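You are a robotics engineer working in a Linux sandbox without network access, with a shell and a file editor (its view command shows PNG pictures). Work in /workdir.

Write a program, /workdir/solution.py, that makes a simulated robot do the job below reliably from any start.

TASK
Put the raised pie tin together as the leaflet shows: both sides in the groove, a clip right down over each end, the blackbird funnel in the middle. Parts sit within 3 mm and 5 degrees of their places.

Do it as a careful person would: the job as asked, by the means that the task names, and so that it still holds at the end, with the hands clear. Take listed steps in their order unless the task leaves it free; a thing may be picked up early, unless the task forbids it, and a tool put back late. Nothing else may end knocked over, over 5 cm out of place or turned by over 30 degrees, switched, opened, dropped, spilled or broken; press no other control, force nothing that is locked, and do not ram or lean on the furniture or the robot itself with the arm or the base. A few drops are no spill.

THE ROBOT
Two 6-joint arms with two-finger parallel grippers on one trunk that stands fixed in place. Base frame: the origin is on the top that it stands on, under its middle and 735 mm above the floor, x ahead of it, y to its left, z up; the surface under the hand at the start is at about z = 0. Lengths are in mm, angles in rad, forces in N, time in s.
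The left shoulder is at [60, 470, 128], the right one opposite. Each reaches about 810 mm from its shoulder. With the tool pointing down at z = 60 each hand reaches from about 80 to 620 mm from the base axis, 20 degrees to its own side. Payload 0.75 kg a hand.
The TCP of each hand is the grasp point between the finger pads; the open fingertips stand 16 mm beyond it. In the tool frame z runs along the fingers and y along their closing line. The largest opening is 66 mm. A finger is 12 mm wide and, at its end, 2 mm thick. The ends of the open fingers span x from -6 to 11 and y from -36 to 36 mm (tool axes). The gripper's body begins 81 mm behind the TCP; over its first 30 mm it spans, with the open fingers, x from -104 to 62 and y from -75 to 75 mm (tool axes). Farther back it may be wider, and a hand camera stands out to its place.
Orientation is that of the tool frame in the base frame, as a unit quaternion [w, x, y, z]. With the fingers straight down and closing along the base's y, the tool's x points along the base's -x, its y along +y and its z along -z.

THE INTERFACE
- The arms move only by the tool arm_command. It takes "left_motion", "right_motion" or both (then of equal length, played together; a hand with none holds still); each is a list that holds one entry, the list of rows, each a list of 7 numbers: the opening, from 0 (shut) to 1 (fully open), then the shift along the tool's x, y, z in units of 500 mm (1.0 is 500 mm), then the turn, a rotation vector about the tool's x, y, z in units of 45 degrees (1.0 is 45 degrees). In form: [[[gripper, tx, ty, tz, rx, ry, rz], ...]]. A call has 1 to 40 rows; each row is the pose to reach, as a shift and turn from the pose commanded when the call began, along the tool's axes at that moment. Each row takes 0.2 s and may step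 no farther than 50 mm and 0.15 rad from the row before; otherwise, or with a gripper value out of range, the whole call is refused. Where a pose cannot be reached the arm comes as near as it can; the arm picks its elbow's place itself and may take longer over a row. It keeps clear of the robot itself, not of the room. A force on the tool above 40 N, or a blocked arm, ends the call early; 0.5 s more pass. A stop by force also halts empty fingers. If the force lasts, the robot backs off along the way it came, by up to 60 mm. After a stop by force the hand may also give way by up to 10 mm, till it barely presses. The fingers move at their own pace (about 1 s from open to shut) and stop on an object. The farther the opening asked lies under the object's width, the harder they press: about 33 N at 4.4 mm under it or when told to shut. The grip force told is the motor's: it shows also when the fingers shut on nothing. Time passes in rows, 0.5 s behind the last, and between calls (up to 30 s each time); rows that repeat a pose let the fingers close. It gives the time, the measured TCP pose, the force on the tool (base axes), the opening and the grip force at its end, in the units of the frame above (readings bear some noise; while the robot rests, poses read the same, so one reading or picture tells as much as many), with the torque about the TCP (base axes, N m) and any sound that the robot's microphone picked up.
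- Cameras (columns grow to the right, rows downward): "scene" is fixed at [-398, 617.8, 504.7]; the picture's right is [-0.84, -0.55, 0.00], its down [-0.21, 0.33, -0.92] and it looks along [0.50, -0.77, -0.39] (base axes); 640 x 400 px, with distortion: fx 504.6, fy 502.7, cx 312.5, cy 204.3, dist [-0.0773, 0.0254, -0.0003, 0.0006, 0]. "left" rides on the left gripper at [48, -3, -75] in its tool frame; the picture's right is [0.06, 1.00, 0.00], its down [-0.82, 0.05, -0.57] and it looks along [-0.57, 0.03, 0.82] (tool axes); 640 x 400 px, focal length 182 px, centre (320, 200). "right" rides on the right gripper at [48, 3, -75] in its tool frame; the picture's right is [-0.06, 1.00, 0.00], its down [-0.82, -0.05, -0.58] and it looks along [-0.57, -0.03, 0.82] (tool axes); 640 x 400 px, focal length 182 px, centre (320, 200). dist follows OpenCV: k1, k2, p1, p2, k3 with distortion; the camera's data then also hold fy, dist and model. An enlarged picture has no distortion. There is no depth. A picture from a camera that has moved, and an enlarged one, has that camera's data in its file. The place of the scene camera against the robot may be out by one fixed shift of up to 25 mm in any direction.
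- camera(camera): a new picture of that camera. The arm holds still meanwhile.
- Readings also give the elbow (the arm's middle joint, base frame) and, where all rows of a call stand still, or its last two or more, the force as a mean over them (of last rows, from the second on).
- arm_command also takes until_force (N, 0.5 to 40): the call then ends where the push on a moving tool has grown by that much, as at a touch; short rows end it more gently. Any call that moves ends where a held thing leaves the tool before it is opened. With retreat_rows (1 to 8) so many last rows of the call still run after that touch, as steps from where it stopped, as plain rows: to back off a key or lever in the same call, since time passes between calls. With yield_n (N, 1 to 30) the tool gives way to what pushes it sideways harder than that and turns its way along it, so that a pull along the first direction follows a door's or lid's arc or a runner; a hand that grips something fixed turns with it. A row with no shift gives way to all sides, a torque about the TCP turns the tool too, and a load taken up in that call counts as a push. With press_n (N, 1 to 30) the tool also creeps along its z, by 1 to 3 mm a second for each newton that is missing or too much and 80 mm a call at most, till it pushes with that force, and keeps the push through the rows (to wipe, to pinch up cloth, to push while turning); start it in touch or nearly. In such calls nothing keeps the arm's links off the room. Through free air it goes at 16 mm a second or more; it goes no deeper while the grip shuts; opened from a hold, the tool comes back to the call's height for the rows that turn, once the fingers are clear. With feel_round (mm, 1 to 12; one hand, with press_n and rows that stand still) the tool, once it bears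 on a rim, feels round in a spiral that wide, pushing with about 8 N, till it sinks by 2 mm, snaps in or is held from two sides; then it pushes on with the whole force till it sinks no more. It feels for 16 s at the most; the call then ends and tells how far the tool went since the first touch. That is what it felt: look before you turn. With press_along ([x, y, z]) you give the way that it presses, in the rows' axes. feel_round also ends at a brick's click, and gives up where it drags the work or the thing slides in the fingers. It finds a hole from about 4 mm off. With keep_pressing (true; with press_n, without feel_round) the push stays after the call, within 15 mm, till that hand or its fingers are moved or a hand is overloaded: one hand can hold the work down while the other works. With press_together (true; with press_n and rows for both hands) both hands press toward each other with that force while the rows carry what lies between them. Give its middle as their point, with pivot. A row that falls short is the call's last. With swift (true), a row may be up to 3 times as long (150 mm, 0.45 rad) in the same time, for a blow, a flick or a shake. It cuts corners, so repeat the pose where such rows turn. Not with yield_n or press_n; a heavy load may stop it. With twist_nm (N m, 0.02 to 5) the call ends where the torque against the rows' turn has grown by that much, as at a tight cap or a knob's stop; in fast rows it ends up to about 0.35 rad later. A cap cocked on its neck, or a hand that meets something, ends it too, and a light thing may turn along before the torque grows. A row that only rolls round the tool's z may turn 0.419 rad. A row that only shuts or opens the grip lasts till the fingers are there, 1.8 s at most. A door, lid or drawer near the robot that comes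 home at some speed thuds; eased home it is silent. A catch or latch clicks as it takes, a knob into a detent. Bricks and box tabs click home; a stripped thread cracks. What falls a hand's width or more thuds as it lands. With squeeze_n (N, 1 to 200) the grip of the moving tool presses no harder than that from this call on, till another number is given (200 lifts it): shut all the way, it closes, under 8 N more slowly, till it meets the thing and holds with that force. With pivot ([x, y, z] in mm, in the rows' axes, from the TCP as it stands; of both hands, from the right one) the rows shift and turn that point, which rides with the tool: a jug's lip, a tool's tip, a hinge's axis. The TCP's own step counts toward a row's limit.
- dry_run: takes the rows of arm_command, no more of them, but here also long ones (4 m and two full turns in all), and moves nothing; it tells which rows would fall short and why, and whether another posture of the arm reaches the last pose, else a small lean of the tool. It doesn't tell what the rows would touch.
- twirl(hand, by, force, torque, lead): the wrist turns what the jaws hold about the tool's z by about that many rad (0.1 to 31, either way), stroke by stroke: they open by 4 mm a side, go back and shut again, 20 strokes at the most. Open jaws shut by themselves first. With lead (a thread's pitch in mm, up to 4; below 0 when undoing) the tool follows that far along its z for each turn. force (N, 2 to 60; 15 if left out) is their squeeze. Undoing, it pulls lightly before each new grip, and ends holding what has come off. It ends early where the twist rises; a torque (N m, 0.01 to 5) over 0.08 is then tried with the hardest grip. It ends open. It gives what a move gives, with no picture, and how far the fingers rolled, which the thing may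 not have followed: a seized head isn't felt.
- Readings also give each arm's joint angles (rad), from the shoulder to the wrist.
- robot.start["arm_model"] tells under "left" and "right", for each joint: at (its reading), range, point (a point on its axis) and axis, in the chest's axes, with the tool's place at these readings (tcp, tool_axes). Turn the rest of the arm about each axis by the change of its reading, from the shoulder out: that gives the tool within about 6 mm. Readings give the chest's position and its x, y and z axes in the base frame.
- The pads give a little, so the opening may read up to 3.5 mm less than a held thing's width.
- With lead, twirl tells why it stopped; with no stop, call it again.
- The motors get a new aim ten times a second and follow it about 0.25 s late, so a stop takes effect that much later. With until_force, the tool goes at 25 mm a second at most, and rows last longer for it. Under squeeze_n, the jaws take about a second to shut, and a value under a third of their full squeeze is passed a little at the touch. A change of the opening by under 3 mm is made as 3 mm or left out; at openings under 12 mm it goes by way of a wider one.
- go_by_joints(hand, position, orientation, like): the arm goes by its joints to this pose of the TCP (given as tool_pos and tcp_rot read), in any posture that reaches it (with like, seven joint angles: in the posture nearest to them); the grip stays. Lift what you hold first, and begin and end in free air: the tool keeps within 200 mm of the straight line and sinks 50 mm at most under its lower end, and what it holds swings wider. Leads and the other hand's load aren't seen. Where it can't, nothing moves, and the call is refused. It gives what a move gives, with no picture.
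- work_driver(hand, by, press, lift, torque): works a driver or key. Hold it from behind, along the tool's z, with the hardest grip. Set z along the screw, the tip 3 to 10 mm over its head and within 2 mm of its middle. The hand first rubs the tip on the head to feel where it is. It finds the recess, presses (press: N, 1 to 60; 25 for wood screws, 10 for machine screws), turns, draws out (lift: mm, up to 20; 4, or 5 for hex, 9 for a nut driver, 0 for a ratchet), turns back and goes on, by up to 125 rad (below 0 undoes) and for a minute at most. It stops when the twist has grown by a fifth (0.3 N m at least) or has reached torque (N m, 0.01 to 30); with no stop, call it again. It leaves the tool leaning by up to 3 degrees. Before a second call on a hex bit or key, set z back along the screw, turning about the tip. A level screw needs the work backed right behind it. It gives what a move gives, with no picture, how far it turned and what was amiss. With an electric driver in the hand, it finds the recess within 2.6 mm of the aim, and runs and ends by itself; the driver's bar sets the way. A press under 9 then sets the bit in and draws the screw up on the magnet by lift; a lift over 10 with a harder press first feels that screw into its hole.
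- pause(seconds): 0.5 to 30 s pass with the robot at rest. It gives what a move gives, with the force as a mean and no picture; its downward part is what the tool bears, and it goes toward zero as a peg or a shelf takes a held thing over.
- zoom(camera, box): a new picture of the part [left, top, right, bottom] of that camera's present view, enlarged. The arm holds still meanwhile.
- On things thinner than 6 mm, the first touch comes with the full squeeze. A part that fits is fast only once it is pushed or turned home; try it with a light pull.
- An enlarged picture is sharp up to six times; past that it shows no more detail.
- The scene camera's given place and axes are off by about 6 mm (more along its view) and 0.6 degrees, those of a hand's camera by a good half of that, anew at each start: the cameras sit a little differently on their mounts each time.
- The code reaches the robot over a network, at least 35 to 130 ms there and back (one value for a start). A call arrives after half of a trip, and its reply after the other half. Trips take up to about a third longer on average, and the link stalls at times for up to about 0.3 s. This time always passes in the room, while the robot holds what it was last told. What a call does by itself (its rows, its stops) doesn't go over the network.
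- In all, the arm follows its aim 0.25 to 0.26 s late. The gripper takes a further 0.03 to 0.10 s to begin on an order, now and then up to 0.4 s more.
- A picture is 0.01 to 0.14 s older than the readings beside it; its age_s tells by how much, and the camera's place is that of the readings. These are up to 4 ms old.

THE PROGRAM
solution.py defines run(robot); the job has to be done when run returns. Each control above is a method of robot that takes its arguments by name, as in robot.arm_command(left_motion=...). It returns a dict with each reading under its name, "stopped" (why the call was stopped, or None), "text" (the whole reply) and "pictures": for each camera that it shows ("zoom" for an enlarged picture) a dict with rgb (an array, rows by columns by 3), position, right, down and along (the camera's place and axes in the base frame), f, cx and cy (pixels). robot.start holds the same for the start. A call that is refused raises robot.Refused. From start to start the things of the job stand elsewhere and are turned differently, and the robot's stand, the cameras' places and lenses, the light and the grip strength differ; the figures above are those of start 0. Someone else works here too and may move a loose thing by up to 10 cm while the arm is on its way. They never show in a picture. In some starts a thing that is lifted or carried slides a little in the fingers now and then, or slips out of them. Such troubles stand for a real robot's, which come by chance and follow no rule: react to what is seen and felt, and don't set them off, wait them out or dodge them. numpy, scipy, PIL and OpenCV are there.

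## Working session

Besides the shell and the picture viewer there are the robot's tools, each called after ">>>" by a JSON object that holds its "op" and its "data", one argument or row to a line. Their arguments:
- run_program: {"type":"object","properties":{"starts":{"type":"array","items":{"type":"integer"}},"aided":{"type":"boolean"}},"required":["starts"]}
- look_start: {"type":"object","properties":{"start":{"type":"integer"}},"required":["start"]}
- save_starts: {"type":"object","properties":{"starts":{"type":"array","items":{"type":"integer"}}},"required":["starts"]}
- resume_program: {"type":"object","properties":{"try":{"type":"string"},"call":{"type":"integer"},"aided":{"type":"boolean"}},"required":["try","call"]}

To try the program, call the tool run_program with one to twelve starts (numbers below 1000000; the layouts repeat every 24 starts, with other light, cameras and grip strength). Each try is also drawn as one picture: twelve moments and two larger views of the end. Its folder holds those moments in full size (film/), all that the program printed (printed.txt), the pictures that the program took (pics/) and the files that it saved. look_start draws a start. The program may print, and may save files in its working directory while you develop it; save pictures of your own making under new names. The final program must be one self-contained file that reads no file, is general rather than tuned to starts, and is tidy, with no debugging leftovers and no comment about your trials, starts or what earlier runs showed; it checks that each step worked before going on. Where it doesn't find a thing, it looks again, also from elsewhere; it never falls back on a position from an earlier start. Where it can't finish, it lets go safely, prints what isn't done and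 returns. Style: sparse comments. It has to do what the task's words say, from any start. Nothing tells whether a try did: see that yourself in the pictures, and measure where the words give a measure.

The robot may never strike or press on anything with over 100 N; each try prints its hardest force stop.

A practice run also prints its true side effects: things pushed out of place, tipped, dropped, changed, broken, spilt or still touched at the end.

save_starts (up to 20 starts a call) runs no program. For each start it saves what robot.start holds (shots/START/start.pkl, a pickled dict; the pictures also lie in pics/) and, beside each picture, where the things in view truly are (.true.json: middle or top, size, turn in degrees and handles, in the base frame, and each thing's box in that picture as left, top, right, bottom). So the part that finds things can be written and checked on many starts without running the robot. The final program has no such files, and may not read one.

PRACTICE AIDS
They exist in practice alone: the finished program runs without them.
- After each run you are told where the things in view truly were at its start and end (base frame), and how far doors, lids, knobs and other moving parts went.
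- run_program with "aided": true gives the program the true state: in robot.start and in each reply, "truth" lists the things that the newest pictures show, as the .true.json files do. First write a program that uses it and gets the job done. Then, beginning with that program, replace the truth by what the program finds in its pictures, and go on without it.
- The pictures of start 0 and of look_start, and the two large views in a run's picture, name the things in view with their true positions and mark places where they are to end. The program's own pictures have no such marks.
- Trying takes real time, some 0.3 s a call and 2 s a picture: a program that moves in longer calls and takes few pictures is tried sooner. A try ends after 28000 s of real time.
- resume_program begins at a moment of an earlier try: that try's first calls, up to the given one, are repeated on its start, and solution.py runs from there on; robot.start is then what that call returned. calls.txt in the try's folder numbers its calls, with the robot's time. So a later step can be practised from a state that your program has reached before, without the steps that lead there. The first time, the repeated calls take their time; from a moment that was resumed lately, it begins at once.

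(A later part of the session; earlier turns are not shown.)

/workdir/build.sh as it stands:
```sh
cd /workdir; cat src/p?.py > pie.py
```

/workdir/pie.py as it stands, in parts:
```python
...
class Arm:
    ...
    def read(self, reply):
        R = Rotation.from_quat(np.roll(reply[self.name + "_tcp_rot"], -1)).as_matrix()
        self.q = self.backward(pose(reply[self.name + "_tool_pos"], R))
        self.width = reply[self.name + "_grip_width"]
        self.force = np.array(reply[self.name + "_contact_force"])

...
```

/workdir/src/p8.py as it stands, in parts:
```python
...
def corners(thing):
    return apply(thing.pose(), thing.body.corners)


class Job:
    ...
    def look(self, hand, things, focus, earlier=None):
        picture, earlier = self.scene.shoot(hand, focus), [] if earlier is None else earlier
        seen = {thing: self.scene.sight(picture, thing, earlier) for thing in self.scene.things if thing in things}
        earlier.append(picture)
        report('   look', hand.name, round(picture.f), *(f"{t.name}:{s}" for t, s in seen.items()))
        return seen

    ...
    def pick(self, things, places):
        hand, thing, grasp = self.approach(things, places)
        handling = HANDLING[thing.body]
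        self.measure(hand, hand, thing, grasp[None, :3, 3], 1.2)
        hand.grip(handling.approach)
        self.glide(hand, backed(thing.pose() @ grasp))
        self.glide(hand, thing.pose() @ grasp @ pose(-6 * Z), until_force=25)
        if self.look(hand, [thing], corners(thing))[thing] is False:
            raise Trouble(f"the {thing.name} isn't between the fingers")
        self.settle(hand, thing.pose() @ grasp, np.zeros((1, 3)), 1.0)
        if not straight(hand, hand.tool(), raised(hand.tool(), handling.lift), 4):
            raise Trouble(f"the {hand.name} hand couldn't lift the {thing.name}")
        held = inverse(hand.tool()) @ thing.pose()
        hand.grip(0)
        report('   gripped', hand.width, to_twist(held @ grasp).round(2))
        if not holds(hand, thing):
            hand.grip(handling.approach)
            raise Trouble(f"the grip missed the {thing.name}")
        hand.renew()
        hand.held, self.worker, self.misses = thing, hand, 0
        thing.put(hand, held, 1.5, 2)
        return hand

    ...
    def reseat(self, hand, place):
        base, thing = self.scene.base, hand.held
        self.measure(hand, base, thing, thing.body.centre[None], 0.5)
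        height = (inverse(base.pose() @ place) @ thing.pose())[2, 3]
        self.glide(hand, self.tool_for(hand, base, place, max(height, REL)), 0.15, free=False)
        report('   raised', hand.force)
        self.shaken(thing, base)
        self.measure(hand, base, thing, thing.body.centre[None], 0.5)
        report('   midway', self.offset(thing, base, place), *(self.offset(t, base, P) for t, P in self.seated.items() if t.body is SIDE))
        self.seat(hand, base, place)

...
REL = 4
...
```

```bash
cd /workdir; cat src/p7.py; cat dev/stub.py; cat dev/devrun.py; cat dev/tr.sh
```

```text
# ---------------------------------------------------------------- planning

ROOF = 130.0
TRAVEL_GAP = 18.0


def raised(T, height):
    return pose(height * Z) @ T


def backed(T, height=ROOF):
    """A tool pose drawn back along its fingers till their tips are at this height."""
    return T @ pose(min(0, (apply(T, 16 * Z)[2] - height) / max(-T[2, 2], 0.5)) * Z)


def stance(hand, position, yaw, pitch):
    """Joints for a pose that is mirrored between the hands; angles in degrees."""
    R = rot_z(-hand.side * yaw * DEG) @ rot_y(pitch * DEG) @ DOWN
    return hand.backward(pose(np.multiply(position, [1, hand.side, 1]), R))


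def home(hand):
    return stance(hand, (255, 440, 245), 6, 0)


def reachable(hand, poses, jump=0.6):
    """Joints for a row of tool poses, or None if one is out of reach or the wrist flips."""
    path = []
    for T in poses:
        path.append(hand.joints(T))
        if path[-1] is None or np.abs(path[-1] - path[-2:][0]).max() > jump:
            return None
    return path


def straight(hand, start, goal, give=0):
    """Joints along a line; the goal may lean by so many degrees to come within reach."""
    axis = unit(np.cross(goal[:3, 3] - hand.shoulder, Z))
    for lean in sorted(range(-give, give + 1), key=abs):
        end = pose(goal[:3, 3], turn(lean * DEG * axis) @ goal[:3, :3])
        if hand.joints(end) is not None:
            count = int(distance(start, end) / 12 + np.linalg.norm(to_twist(inverse(start) @ end)[3:]) / 0.1) + 1
            poses = [between(start, end, (k + 1) / count) for k in range(count)]
            return reachable(hand, [T for T in poses if hand.joints(T) is not None])
    return None


def strain(path):
    """A cost for joints that come near their limits or stretch the arm."""
    q = np.array(path)
    stretch = (UPPER_ARM + FOREARM) * (np.cos((LOWEST[2] - BEND) / 2) - np.cos((q[:, 2] - BEND) / 2))
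    return 30 / (min(stretch.min(), 200 * (q - LOWEST).min(), 200 * (HIGHEST - q).min()) + 2)


def find_way(start, goal, scale, rounds, rng, free, bounds=None):
    """Free states from start to goal, by two random trees and short cuts, or None."""
    low, high = np.minimum(start, goal) - 0.45 * scale, np.maximum(start, goal) + 0.45 * scale
    for axis, limits in (bounds or {}).items():
        low[axis], high[axis] = limits

    def leg(a, b):
        return list(np.linspace(a, b, int(20 * np.linalg.norm((b - a) / scale)) + 2)[1:])

    def grow(tree, target):
        way = min(tree, key=lambda way: np.linalg.norm((way[-1] - target) / scale))
        tree.append(way + list(itertools.takewhile(free, leg(way[-1], target))))
        return tree[-1][-1]

    trees = [[[start]], [[goal]]]
    for k in range(rounds):
        reached = grow(trees[k % 2], rng.uniform(low, high) if k else goal)
        if np.array_equal(grow(trees[1 - k % 2], reached), reached):
            way = trees[0][-1] + trees[1][-1][-2::-1]
            for _ in range(40 if k else 0):
                a, b = np.sort(rng.choice(len(way), 2, replace=False))
                if all(free(state) for state in leg(way[a], way[b])[:-1]):
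                    way[a + 1:b + 1] = leg(way[a], way[b])
            return way
    return None


class Space:
    """The room that a hand has, with what it holds; bare, it leaves out the load and the other arm."""

    def __init__(self, scene, hand, without=(), bare=False):
        self.hand, self.rng, self.room = hand, scene.rng, scene.room
        self.solids = scene.solids(hand.held, *without)
        self.other = scene.other(hand).bodies()[-1 if bare else 0:]
        self.load = [(hand.held.body, hand.held.link.pose())] if hand.held and not bare else []

    def clearance(self, q, opening=None, floor=0.0):
        parts = self.hand.bodies(q, opening)
        load = [(body, parts[2][1] @ T) for body, T in self.load]
        points = np.vstack([apply(T, body.corners) for body, T in load + parts[:6]])
        lowest = points[:-len(LIMBS[1].corners), 2].min() - floor
        return min(lowest, (points - self.room[0]).min(), (self.room[1] - points).min(), gap(parts[:6], self.solids),
                   gap(load, self.solids + self.other) - 10, gap(load, parts[5:]),
                   gap(parts[:4], [parts[5], (KEEP_OUT, parts[6][1])]) + 4, gap(parts[:6], self.other) - 20)

    def test(self, goal, floor, least):
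        """A test of joints for their distance from things, which may be less near the start and the goal."""
        ends = [(self.hand.forward(self.hand.q), self.clearance(self.hand.q, floor=floor)),
                (self.hand.forward(goal), max(self.clearance(goal, floor=floor), -4))]

        def free(q):
            return q is not None and self.clearance(q, floor=floor) >= min(
                least, *(clear - 2 + 0.1 * distance(self.hand.forward(q), end) for end, clear in ends))
        return free

    def route(self, goal, rounds=200, gaps=(TRAVEL_GAP, 9, 2)):
        """A path that stays above everything loose, or None."""
        for least in gaps:
            free = self.test(goal, 0 if self.load else ROOF - TRAVEL_GAP - 5, least)
            way = find_way(self.hand.q, goal, np.array([1, 1.2, 1.6, 3, 2.5, 4]), rounds, self.rng,
                           lambda q: np.array_equal(q, q.clip(LOWEST - 0.05, HIGHEST + 0.05)) and free(q))
            if way is not None:
                return way
        return None

    def carry(self, goal):
        """A path that keeps the load upright, and low if it can, or None."""
        hand, grasp = self.hand, inverse(self.load[0][1])
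        ends = [hand.tool(q) @ self.load[0][1] for q in (hand.q, goal)]
        start, end = (np.array([*T[:3, 3], heading(T)]) for T in ends)
        rolled = goal - hand.q
        end[3] += 2 * np.pi * round((rolled[0] - rolled[5] + start[3] - end[3]) / (2 * np.pi))

        def joints(state):
            return hand.joints(pose(state[:3], rot_z(state[3])) @ grasp)

        for headroom, least in ((20, TRAVEL_GAP), (20, 11), (135, TRAVEL_GAP), (135, 6)):
            free = self.test(goal, 0, least)
            way = find_way(start, end, np.array([400, 400, 250, 4]), 150, self.rng,
                           lambda state: free(joints(state)), {2: (36, max(start[2], end[2], 30) + headroom)})
            if way is not None:
                return [joints(state) for state in way[:-1]] + [goal]
        return self.route(goal)


class Handling:
    """How one kind of part is taken, where it belongs on the base and how well it has to sit there."""

    def __init__(self, grips, leans, places, points, entry, lift, openings, widths, push, play, limits, aside=0.0):
        self.grasps = [(pose(point, rot_z(yaw * DEG) @ DOWN @ rot_y(lean * DEG)), cost + (lean / 25) ** 2)
                       for point, yaw, cost in grips for lean in np.unique([leans, np.negative(leans)])]
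        self.places, self.points, self.lift, self.aside = places, np.array(points, float), lift, aside
        self.entry, self.hover, self.widths, self.push = entry, entry + 24, widths, push
        self.play, self.limits, (self.approach, self.release) = play, limits, openings

    def staging(self, place):
        return raised(place, self.hover) @ pose(self.aside * Y)

    def taking(self, hand, T, grasp):
        return reachable(hand, [backed(T @ grasp), T @ grasp, raised(T @ grasp, self.lift)], 1.5)

    def giving(self, hand, T, grasp):
        return reachable(hand, [backed(T @ grasp), T @ grasp, raised(T @ grasp, self.hover),
                                raised(self.staging(T) @ grasp, 4)], 1.5)


def wall_point(angle):
    return WALL_RADIUS * rot_z(angle * DEG) @ Y + [0, -ARC_CENTRE, SIDE_HEIGHT - 3]


def turned(position):
    return [pose(position, rot_z(angle)) for angle in (0, np.pi)]


# Each place lists the poses that fill it.
HANDLING = {
    FUNNEL: Handling([((0, 0, 38), yaw, 0) for yaw in range(0, 360, 15)], (0, 10, 20, 30, 40),
                     [turned(ISLAND_TOP * Z)], [(0, 0, 0)], entry=6, lift=26, openings=(58, 52),
                     widths=(26, 36), push=8, play=((0.4, 0.4, 0.3), (0.3, 0.3, 3)), limits=(2.2, 3.0)),
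    SIDE: Handling([(wall_point(a), a + flip, abs(a) / 10) for a in range(-45, 46, 15) for flip in (0, 180)],
                   (0, 8, 16, 24, 32), [[T] for T in turned(GROOVE_FLOOR * Z)],
                   [(-75, 8, 0), (0, 48, 0), (75, 8, 0)], entry=7, lift=23, openings=(24, 14),
                   widths=(0.5, 6), push=9, play=((1.3, 0.7, 0.2), (0.2, 0.2, 1.0)), limits=(2.2, 1.3), aside=30),
    CLIP: Handling([((0, 0, 61), yaw, 0) for yaw in (0, 180)] + [((0, 0, 70), yaw, 1) for yaw in (90, 270)],
                   (0, 8, 16, 24, 30, 36, 42, 48),
                   [turned((x, 0, GROOVE_FLOOR + SIDE_HEIGHT - SLOT_DEPTH)) for x in (-CLIP_PLACE, CLIP_PLACE)],
                   [(0, 0, 0)], entry=SLOT_DEPTH, lift=66, openings=(32, 28),
                   widths=(6, 18), push=26, play=((0.8, 1.0, 0.6), (1, 1, 2)), limits=(2.0, 3.5)),
}


def giving_cost(space, handling, give):
    tight = min(space.clearance(q, handling.release) for q in give)
    return 6 / (tight + 1) if tight > 0.5 else np.inf


def plan_transfer(scene, thing, start, goals, failed=()):
    """The best (cost, hand, grasp) to bring a thing from one pose to any of some others."""
    handling, options = HANDLING[thing.body], []
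    for hand, (grasp, cost) in itertools.product(scene.hands, handling.grasps):
        take = handling.taking(hand, start, grasp)
        for give in filter(None, (handling.giving(hand, T, grasp) for T in goals if take)):
            total = cost + strain(take + give) + 0.2 * np.abs(take[1] - give[1]) @ [4, 2, 2, 1, 1, 1]
            total += 3 * sum(hand is other and grasp is tried for other, tried in failed)
            options.append((total, hand, grasp, take, give))
    best = np.inf, None, None
    for total, hand, grasp, take, give in sorted(options, key=lambda option: option[0]):
        if total > best[0]:
            break
        space = Space(scene, hand, [thing], bare=True)
        clear = min(space.clearance(q, opening) - margin for q, opening, margin
                    in zip(take, (FULL_OPENING, handling.approach, handling.approach), (5, 0, 0)))
        if clear > 3 and (total := total + 12 / clear + giving_cost(space, handling, give)) < best[0]:
            best = total, hand, grasp
    return best


def plan_delivery(scene, hand, parent, places):
    """The one of these places on a parent that the hand can best bring its load to, or None."""
    handling, grasp = HANDLING[hand.held.body], inverse(hand.held.link.pose())
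    space, best, least = Space(scene, hand, bare=True), None, np.inf
    for place in places:
        give = handling.giving(hand, frame(parent) @ place, grasp)
        if give and (cost := strain(give) + giving_cost(space, handling, give)) < least:
            best, least = place, cost
    return best


def resting_places(scene, thing, goals):
    """Where a thing can be put down meanwhile, as (parent, places); from there it can go on to one of the goals."""
    if thing.body is CLIP:
        for blade in BLADES:
            if not any(clip.parent is scene.holder and distance(clip.link.pose(), blade) < 20 for clip in scene.clips):
                yield scene.holder, turned(blade[:3, 3])
        return
    solids = scene.solids(thing) + [hand.bodies()[-1] for hand in scene.hands]
    for _ in range(250):
        T = pose([*scene.rng.uniform((120, -350), (360, 350)), 0], rot_z(scene.rng.uniform(0, 2 * np.pi)))
        if gap([(thing.body, T), (thing.body, HANDLING[thing.body].staging(T))], solids) > 30:
            if not goals or plan_transfer(scene, thing, T, goals)[0] < 9:
                yield None, [T]


def doubt(covariance, points):
    """The largest standard deviation among a body's points."""
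    moves = np.array([adjoint(pose(-point))[:3] for point in points])
    return np.sqrt(np.einsum("nij,jk,nik->n", moves, covariance, moves).max())


def viewpoints(scene, hand, target):
    """Joints from which a hand's camera looks at the target, between its fingers or past them."""
    yield hand.q
    for azimuth, slope, reach, slant in itertools.product(range(0, 360, 20), (22, 35, 50), (230, 330, 450), (12, 45)):
        facing = rot_z((azimuth + scene.rng.uniform(0, 20)) * DEG)
        eye = target - reach * facing @ rot_y(slope * DEG) @ X
        R = facing @ rot_y((slope + slant - 90) * DEG) @ DOWN
        q = hand.joints(pose(eye - R @ hand.mount.pose()[:3, 3], R))
        if q is not None:
            yield q


def foresee(scene, hand, q, things, focus):
    """The equations that a picture from these joints should give."""
    chain = [Stance(hand, q), hand.drift, hand.mount]
    to_camera = inverse(chain_pose(chain))
    corner, size = framing(apply(to_camera, focus))
    f, rows = FOCUS * FRAME[0] / size[0], [np.zeros((1, len(scene.graph.covariance)))]
    robot = hand.bodies(q)[:2] + scene.other(hand).bodies()

    def covers(points):
        pixels = points[:, :2] / np.maximum(points[:, 2:], 1) * FOCUS + FRAME / 2 - corner
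        return ((pixels > 0) & (pixels < size)).all(1)

    for thing in things:
        T, slopes = scene.graph.relative(chain, thing.chain())
        edges = visible_edges(thing.body, T, [(b, to_camera @ B) for b, B in robot + scene.solids(thing)], covers)
        if len(edges) >= 20:
            points, _, J = edge_geometry(edges, T, f)
            rows.append(condense(thing.body, T, J, np.zeros(len(J)), 0.6 * edge_weights(f / points[:, 2]))[0] @ slopes)
    return np.vstack(rows)


def plan_view(scene, hand, origin, thing, points, things, focus, avoid=()):
    """A path to where a picture tells most about the thing's points, as seen from the origin."""
    space, graph, options = Space(scene, hand), scene.graph, []
    J = graph.relative(origin.chain(), thing.chain())[1]
    spread_out = graph.covariance @ J.T
    for q in viewpoints(scene, hand, focus.mean(0)):
        fresh = all(distance(hand.forward(q), hand.forward(old)) > 50 for old in avoid)
        if fresh and space.clearance(q, floor=ROOF - 25) > 22:
            H = foresee(scene, hand, q, things, focus)
            gained = H @ spread_out
            left = J @ spread_out - gained.T @ np.linalg.solve(H @ graph.covariance @ H.T + np.eye(len(H)), gained)
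            options.append((doubt(left, points) * (1 + 0.03 * np.abs(q - hand.q).sum()), q))
    for _, q in sorted(options, key=lambda option: option[0])[:6]:
        path = space.route(q, 40, [TRAVEL_GAP])
        if path is not None:
            return path
    return None
import sys;sys.path[:0]=['/workdir/dev']
from devrun import run
"""solution.py for development: logs calls, draws every match."""
import sys,os,traceback,time; os.environ['OPENBLAS_NUM_THREADS']='1'; sys.path[:0]=['/workdir','/workdir/dev']
import pie,numpy as np,cv2
from wrap import Log
from off import draw
np.set_printoptions(precision=1,suppress=True,linewidth=170)
def run(robot,main=None):
    r=Log(robot);os.makedirs('fits',exist_ok=True);f=open('trace.txt','w');t0=time.time()
    notes=[]
    def rep(*w): print(f'{r.n:3}',*w,*notes[-6:],file=f,flush=True);notes.clear()
    pie.report=rep
    mt=pie.Scene.match_thing;fits=[]
    names={id(v):k for k,v in vars(pie).items() if isinstance(v,pie.Body)};names.update({id(v):f'FINGERS[{k}]' for k,v in pie.FINGERS.items()});names.update({id(v):f'LIMBS[{k}]' for k,v in enumerate(pie.LIMBS)})
    def match_thing(s,p,t):
        m=mt(s,p,t)
        if m.in_view and r.n>16:
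            T,C=s.graph.predict(p.chain,t.chain());I=pie.inverse(p.pose())
            bl=[(names[id(b)],B) for b,B in p.robot()+[(b,I@B) for b,B in s.solids(t)]]
            fits.append((r.n,t.name,m.T,m.edges['point'],m.agreeing,m.good,m.surprise,(names[id(t.body)],T,C,bl,p.hand.tint)))
            if t.name!='base' or m.share<.85: notes.append(f'{t.name[:2]}{m.count}/{len(m.edges)}s{m.surprise:.0f}')
        return m
    pie.Scene.match_thing=match_thing
    lk=pie.Job.look
    def look(job,hand,things,*a):
        seen=lk(job,hand,things,*a);tr=r.log[-1][2].get('truth')
        if tr:
            def err(t):
                T=t.pose();c=pie.apply(T,{'base':(0,0,8.5),'funnel':(0,0,46),'clip':(0,0,34),'side':(0,24.5,37.5)}.get(t.name,(0,0,33)))
                k=[e for e in tr if t.name in e['name'] and ('holder' in e['name'])==('holder' in t.name)]
                if not k: return None
                e=min(k,key=lambda e:np.linalg.norm(c-e['centre']));return np.r_[c-e['centre'],(pie.heading(T)/pie.DEG-e['yaw']+90)%180-90],e['tilt']
            es=[(t.name,err(t)) for t in things[:2]]
            print('    err',*(f'{n}{e[0]}t{e[1]}' for n,e in es if e is not None),file=f,flush=True)
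        return seen
    pie.Job.look=look
    try: (main or pie.run)(r)
    except Exception: traceback.print_exc(file=f);print(traceback.format_exc().splitlines()[-1])
    finally:
        pie.Scene.match_thing=mt;pie.Job.look=lk
        r.save();import pickle;pickle.dump(fits,open('fits.pkl','wb'));os.rmdir('fits');rep('real',round(time.time()-t0),'cpu',round(time.process_time()),{k:(len(v),round(sum(v))) for k,v in r.t.items()})
#!/bin/sh
# tr.sh RUN from to
awk -v a=${2:-0} -v b=${3:-9999} '$1+0>=a && $1+0<=b && $1 ~ /^[0-9]+$/' /workdir/runs/$1*/trace.txt | grep -v -e ' sigma' | sed 's/   */ /g; s/look //; s/True/T/g; s/False/F/g; s/ [a-z]*\( holder\)\?:None//g; s/clip holder/holder/' | awk '$2=="settle"{print $1,$2,$3;next}{print}' | cut -c1-160
```

```bash
cd /workdir; ls runs | tail -8; cat dev/sf.py; sh dev/tr.sh 020*17 125 150
```

```text
019_start20
019_start23
019_start7
019_start8
020_start13
020_start17
020_start20
r014_start2
"""sf.py RUN [first last] [name]: montage of the fits of a run -> /tmp/m.png"""
from off import *
d=sorted(glob.glob('/workdir/runs/'+sys.argv[1]+'*'))[-1];L=pickle.load(open(d+'/log.pkl','rb'));F=pickle.load(open(d+'/fits.pkl','rb'))
calls=[int(a) for a in sys.argv[2].split(',')] if ',' in sys.argv[2] else range(*[int(a)+k for k,a in enumerate(sys.argv[2].split('-'))])
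sc=float(sys.argv[3]) if len(sys.argv)>3 else .75
ims=[]
for n in calls:
    if n>=len(L) or L[n][0] not in('camera','zoom'): continue
    p=list(L[n][2]['pictures'].values())[0];im=p['rgb'].copy();last={}
    for f in F:
        if f[0]==n: last[f[1],tuple((f[2][:3,3]/40).round())]=f
    for _,name,T,pts,ok,good,su,*_ in last.values():
        P=apply(T,pts);u=P[:,:2]/P[:,2:]*p['f']+[p['cx']-.5,p['cy']-.5]
        for x,o in zip(u,ok): cv2.circle(im,tuple((x*16).astype(int)),26,((0,255,0) if good else (255,255,0)) if o else (255,0,0),-1,cv2.LINE_AA,4)
    cv2.putText(im,f"{n} {L[n][1]['camera'][0]}",(4,22),0,.8,(255,0,255),2);ims.append(im)
mont(ims,'/tmp/m.png',min(len(ims),int(1920/640/sc)),sc)
125 pressed 0.1 [-0.9 0.2 -0. -0. 0. -0. ]
130 left 287 base:T si34/68s1 si35/69s2 si21/94s2
132 right 510 base:T side:T si110/124s2
132 result side [-1.1 -0.2 -0. -0. -0.1 0.5]
132 side left [ 0. 48. 72.] 8 base
135 reviewed si108/137s0 si106/137s0 fu86/123s0 fu109/134s1 cl52/57s1 cl50/62s1
136 left 265 base:T side:T si44/78s1 si36/73s3
140 left 182 side:F si10/41s1 si19/40s1 si21/53s2
140 TROUBLE the side isn't between the fingers
144 left 268 base:T side:T si46/78s1 si49/80s1
144 result side [-0.8 -0.5 -0. -0.1 -0.1 0.4]
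144 side right [ 0. 48. 72.] -32 base
147 reviewed si60/71s2 si81/84s5 si83/83s1 fu66/111s1 fu72/111s1 cl46/49s4
148 right 322 side:T si84/85s1
```

```bash
cd /workdir/dev; python sf.py 020_start17 136,140,191,195 1 && echo ok
```

```text
ok
```

View /tmp/m.png

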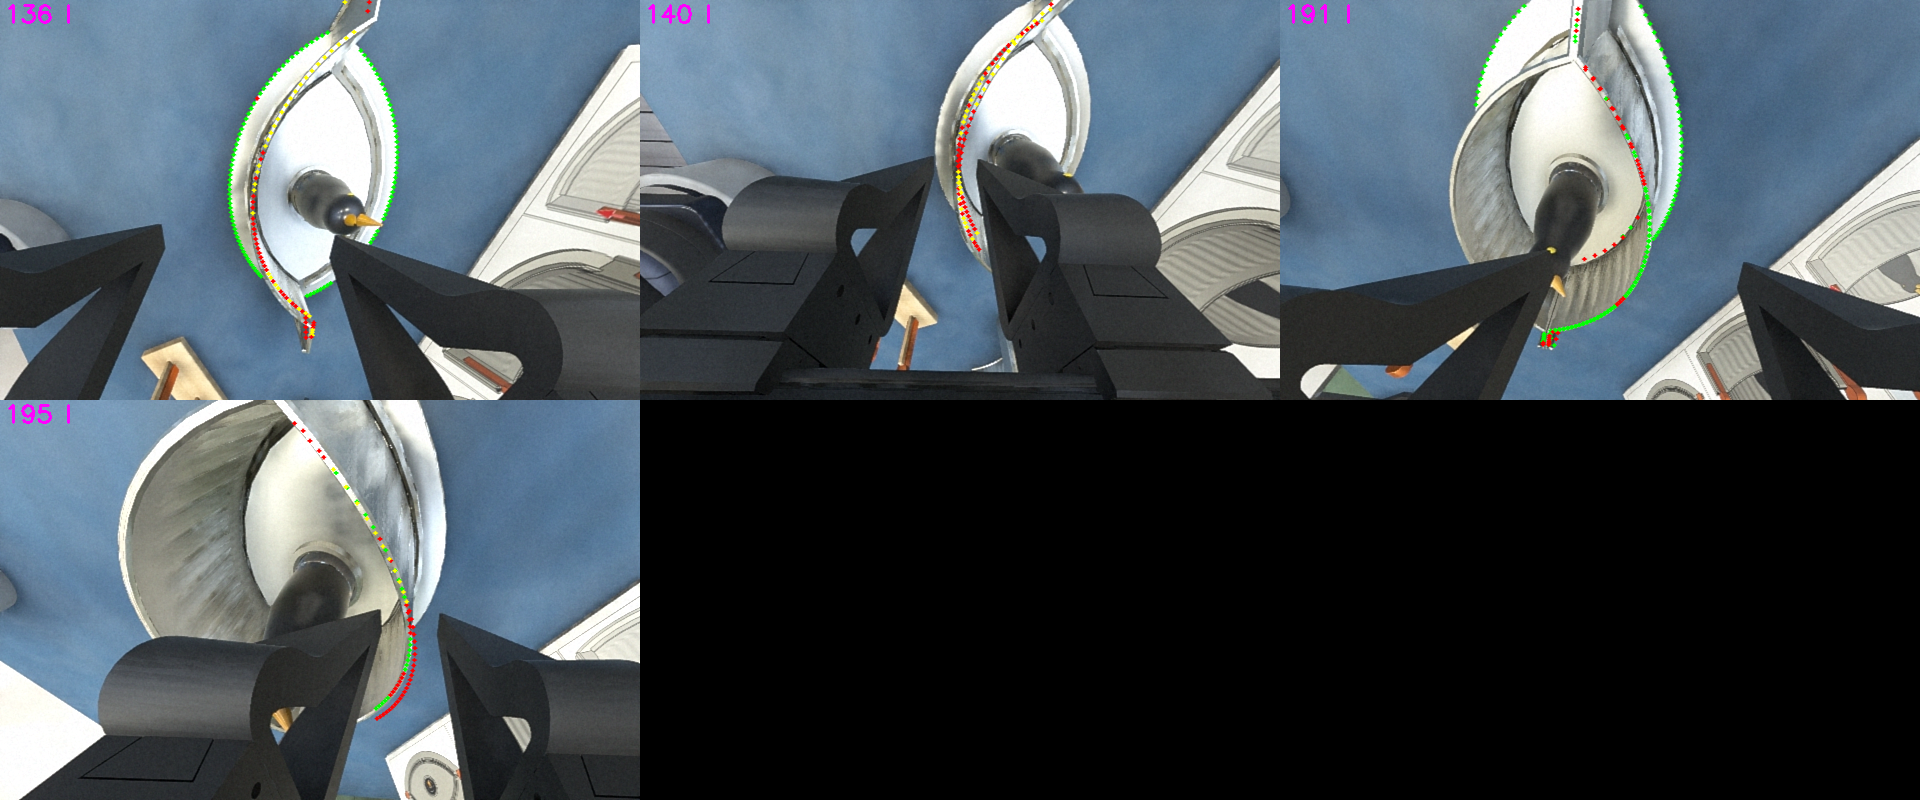

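```bash
cd /workdir; grep -n TROUBLE runs/020_start20/trace.txt runs/020_start13/trace.txt runs/020_start17/trace.txt; sh dev/tr.sh 020_start20 150 215 | head -60
```

```text
runs/020_start20/trace.txt:125:128 TROUBLE the side isn't between the fingers
runs/020_start20/trace.txt:140:141 TROUBLE the side isn't between the fingers
runs/020_start20/trace.txt:152:151 TROUBLE the side isn't where it was
runs/020_start17/trace.txt:132:140 TROUBLE the side isn't between the fingers
runs/020_start17/trace.txt:186:195 TROUBLE the side isn't between the fingers
151 left 1066 side:F si0/136s0 si20/132s5
151 TROUBLE the side isn't where it was
167 searched [-720. 600.] 8 [('side', T)] si17/19s1 si18/20s0 si41/53s1 si17/19s1 si18/20s1 si17/19s1
167 side right [ 0. 48. 72.] -8 base
170 reviewed ba44/55s2 si73/78s2
171 right 279 side:T si68/79s1
175 right 182 side:T si42/45s1
176 settle 1
177 gripped 3.0 [-0.6 0.3 -0.5 0. -0. -0. ]
179 right 182 side:T si15/20s2 si19/26s2
179 lifted 3.0 [ 1.4 0.3 -0.1 0.1 -1.1 1.4]
179 deliver base [0. 0. 4.]
182 right 182 side:T si27/40s1 si5/69s2 si10/19s2 si12/22s2 si8/57s3
185 left 317 base:T side:T side:T si63/81s2 si64/82s0 si94/121s2 si96/121s1
187 left 437 base:T side:T side:T si77/90s2 si77/115s3 si77/114s1
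187 staged 3.0 [ 0. -0.7 -0.1 0.1 0.7 1.1]
190 right 182 base:T side:T si24/33s1 si25/34s0 si8/24s1 si6/20s0 si3/29s3
192 left 468 base:T side:T side:T si58/62s2 si45/84s2 si60/86s1 si59/84s0
192 settle 0
193 down [ 0.3 -0.6 7.4] [0.4 0.1 0.3]
194 down [-0.2 0. 6.4] [ 0.3 -0.4 2. ]
195 down [ 0. -0.1 4.2] [0.5 0.7 1.8]
196 down [-0.1 -0.4 0.9] [1.5 1.1 1.5]
197 down [ 0.1 -0.5 -0.1] [-0.3 -1. 3. ]
199 pressed -0.1 [ 0. -0.2 -0.1 -0.1 -0.1 0.3]
204 right 282 base:T side:T side:T si51/61s1 si50/68s1 si56/69s1
206 left 478 base:T side:T side:T si58/75s2 si68/100s2 si70/88s2 si76/101s1
206 result side [ 0.5 0.1 0. 0.1 0.1 -0.6]
206 side left [23. 45. 72.] -16 base
209 reviewed si38/61s3 si23/41s0 si42/73s1 si52/82s1 fu57/93s1 fu84/105s1
210 left 284 base:T side:T side:T si39/62s2 si38/54s0 si47/73s1 si56/87s1
214 left 237 side:T si27/42s1 si29/41s1
215 settle 1
```

```bash
cd /workdir; sh dev/tr.sh 020_start20 112 151 | head -60; cd dev;  python sf.py 020_start20 124,128,137,141,149,151 1 && echo ok
```

```text
112 down [ 0. -0.1 1.7] [-1.3 -0.8 2.7]
113 down [ 0.2 -0.5 1.3] [ 1.8 -3.4 6.5]
115 pressed 1.3 [ 0.8 1.1 1.2 0.4 -0.6 0.3]
120 left 257 base:T side:T si59/92s1 si66/90s0
120 result side [ 0.5 -0.1 0. -0.1 0. -0.1]
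120 side right [ 0. 48. 72.] -8 base
123 reviewed si26/68s1 si27/67s0 si33/94s2 fu68/93s1 fu75/102s1
124 right 279 base:T side:T si36/67s1 si35/67s0 si39/71s0
128 right 229 side:F si16/39s0 si18/41s1 si19/45s0
128 TROUBLE the side isn't between the fingers
132 left 497 base:T side:T si26/52s1 si38/49s1
134 right 504 base:T side:T si68/98s2 si52/95s1
134 result side [ 0.8 -0.1 -0.9 -0.2 0. -0.4]
134 side right [-23. 45. 72.] -8 base
136 reviewed si77/84s3
137 right 279 side:T si81/84s1
141 right 182 side:F si0/44s0 si0/40s0
141 TROUBLE the side isn't between the fingers
144 side right [ 0. 48. 72.] -16 base
146 reviewed si17/22s1 si28/50s2 si0/78s0 si0/78s0 fu12/19s1 fu12/18s0
147 right 290 side:F si0/78s0 si0/84s1
149 left 605
151 left 1066 side:F si0/136s0 si20/132s5
151 TROUBLE the side isn't where it was
ok
```

View /tmp/m.png

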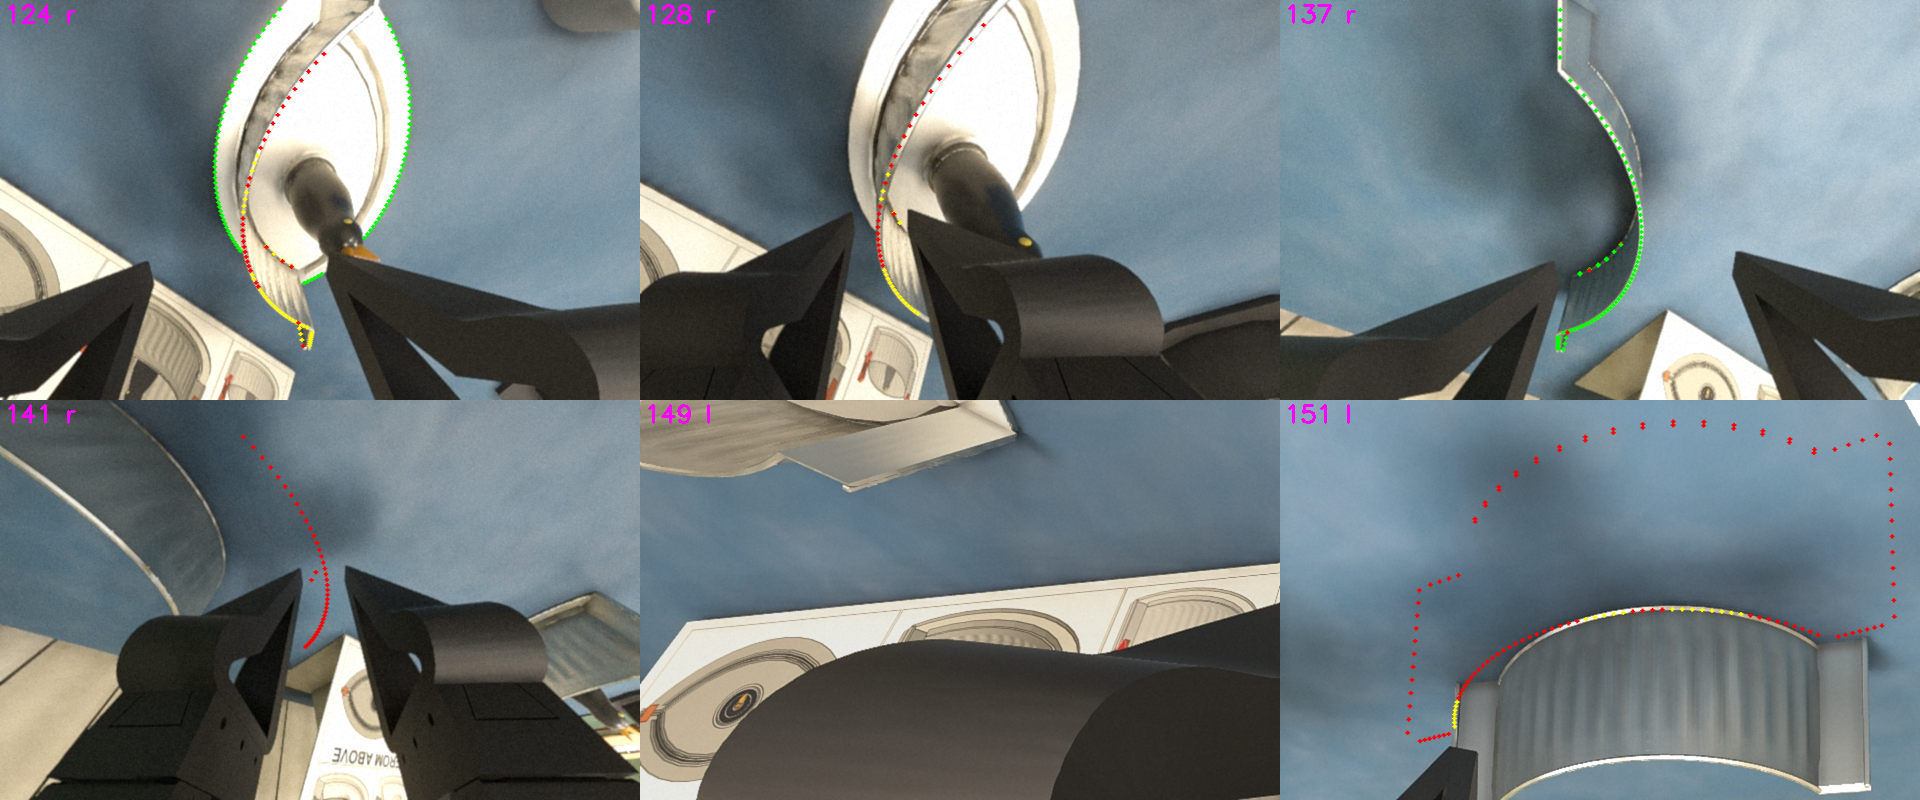

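```bash
cd /workdir; python - <<'E'
import re
s=open('src/p8.py').read()
s=s.replace("if self.look(hand, [thing], corners(thing))[thing] is False:","if self.look(hand, [thing], corners(thing))[thing] is False and thing not in self.seated:")
s=s.replace("max(height, REL)","max(height, 6)").replace("REL = 4\n\n\n","")
open('src/p8.py','w').write(s)
E
tail -8 src/p8.py; sh build.sh; cp dev/stub.py solution.py; cat solution.py; python -c "import pie"
```

```text
            if not self.attempt("the whole tin", self.check_all) or len(self.seated) < len(STEPS):
                print("Not done: a part doesn't sit in its place")
        if not self.attempt("clearing the hands", self.clear_hands):
            print("Not done: the hands aren't clear")


def run(robot):
    Job(robot).assemble()
import sys;sys.path[:0]=['/workdir/dev']
from devrun import run
```

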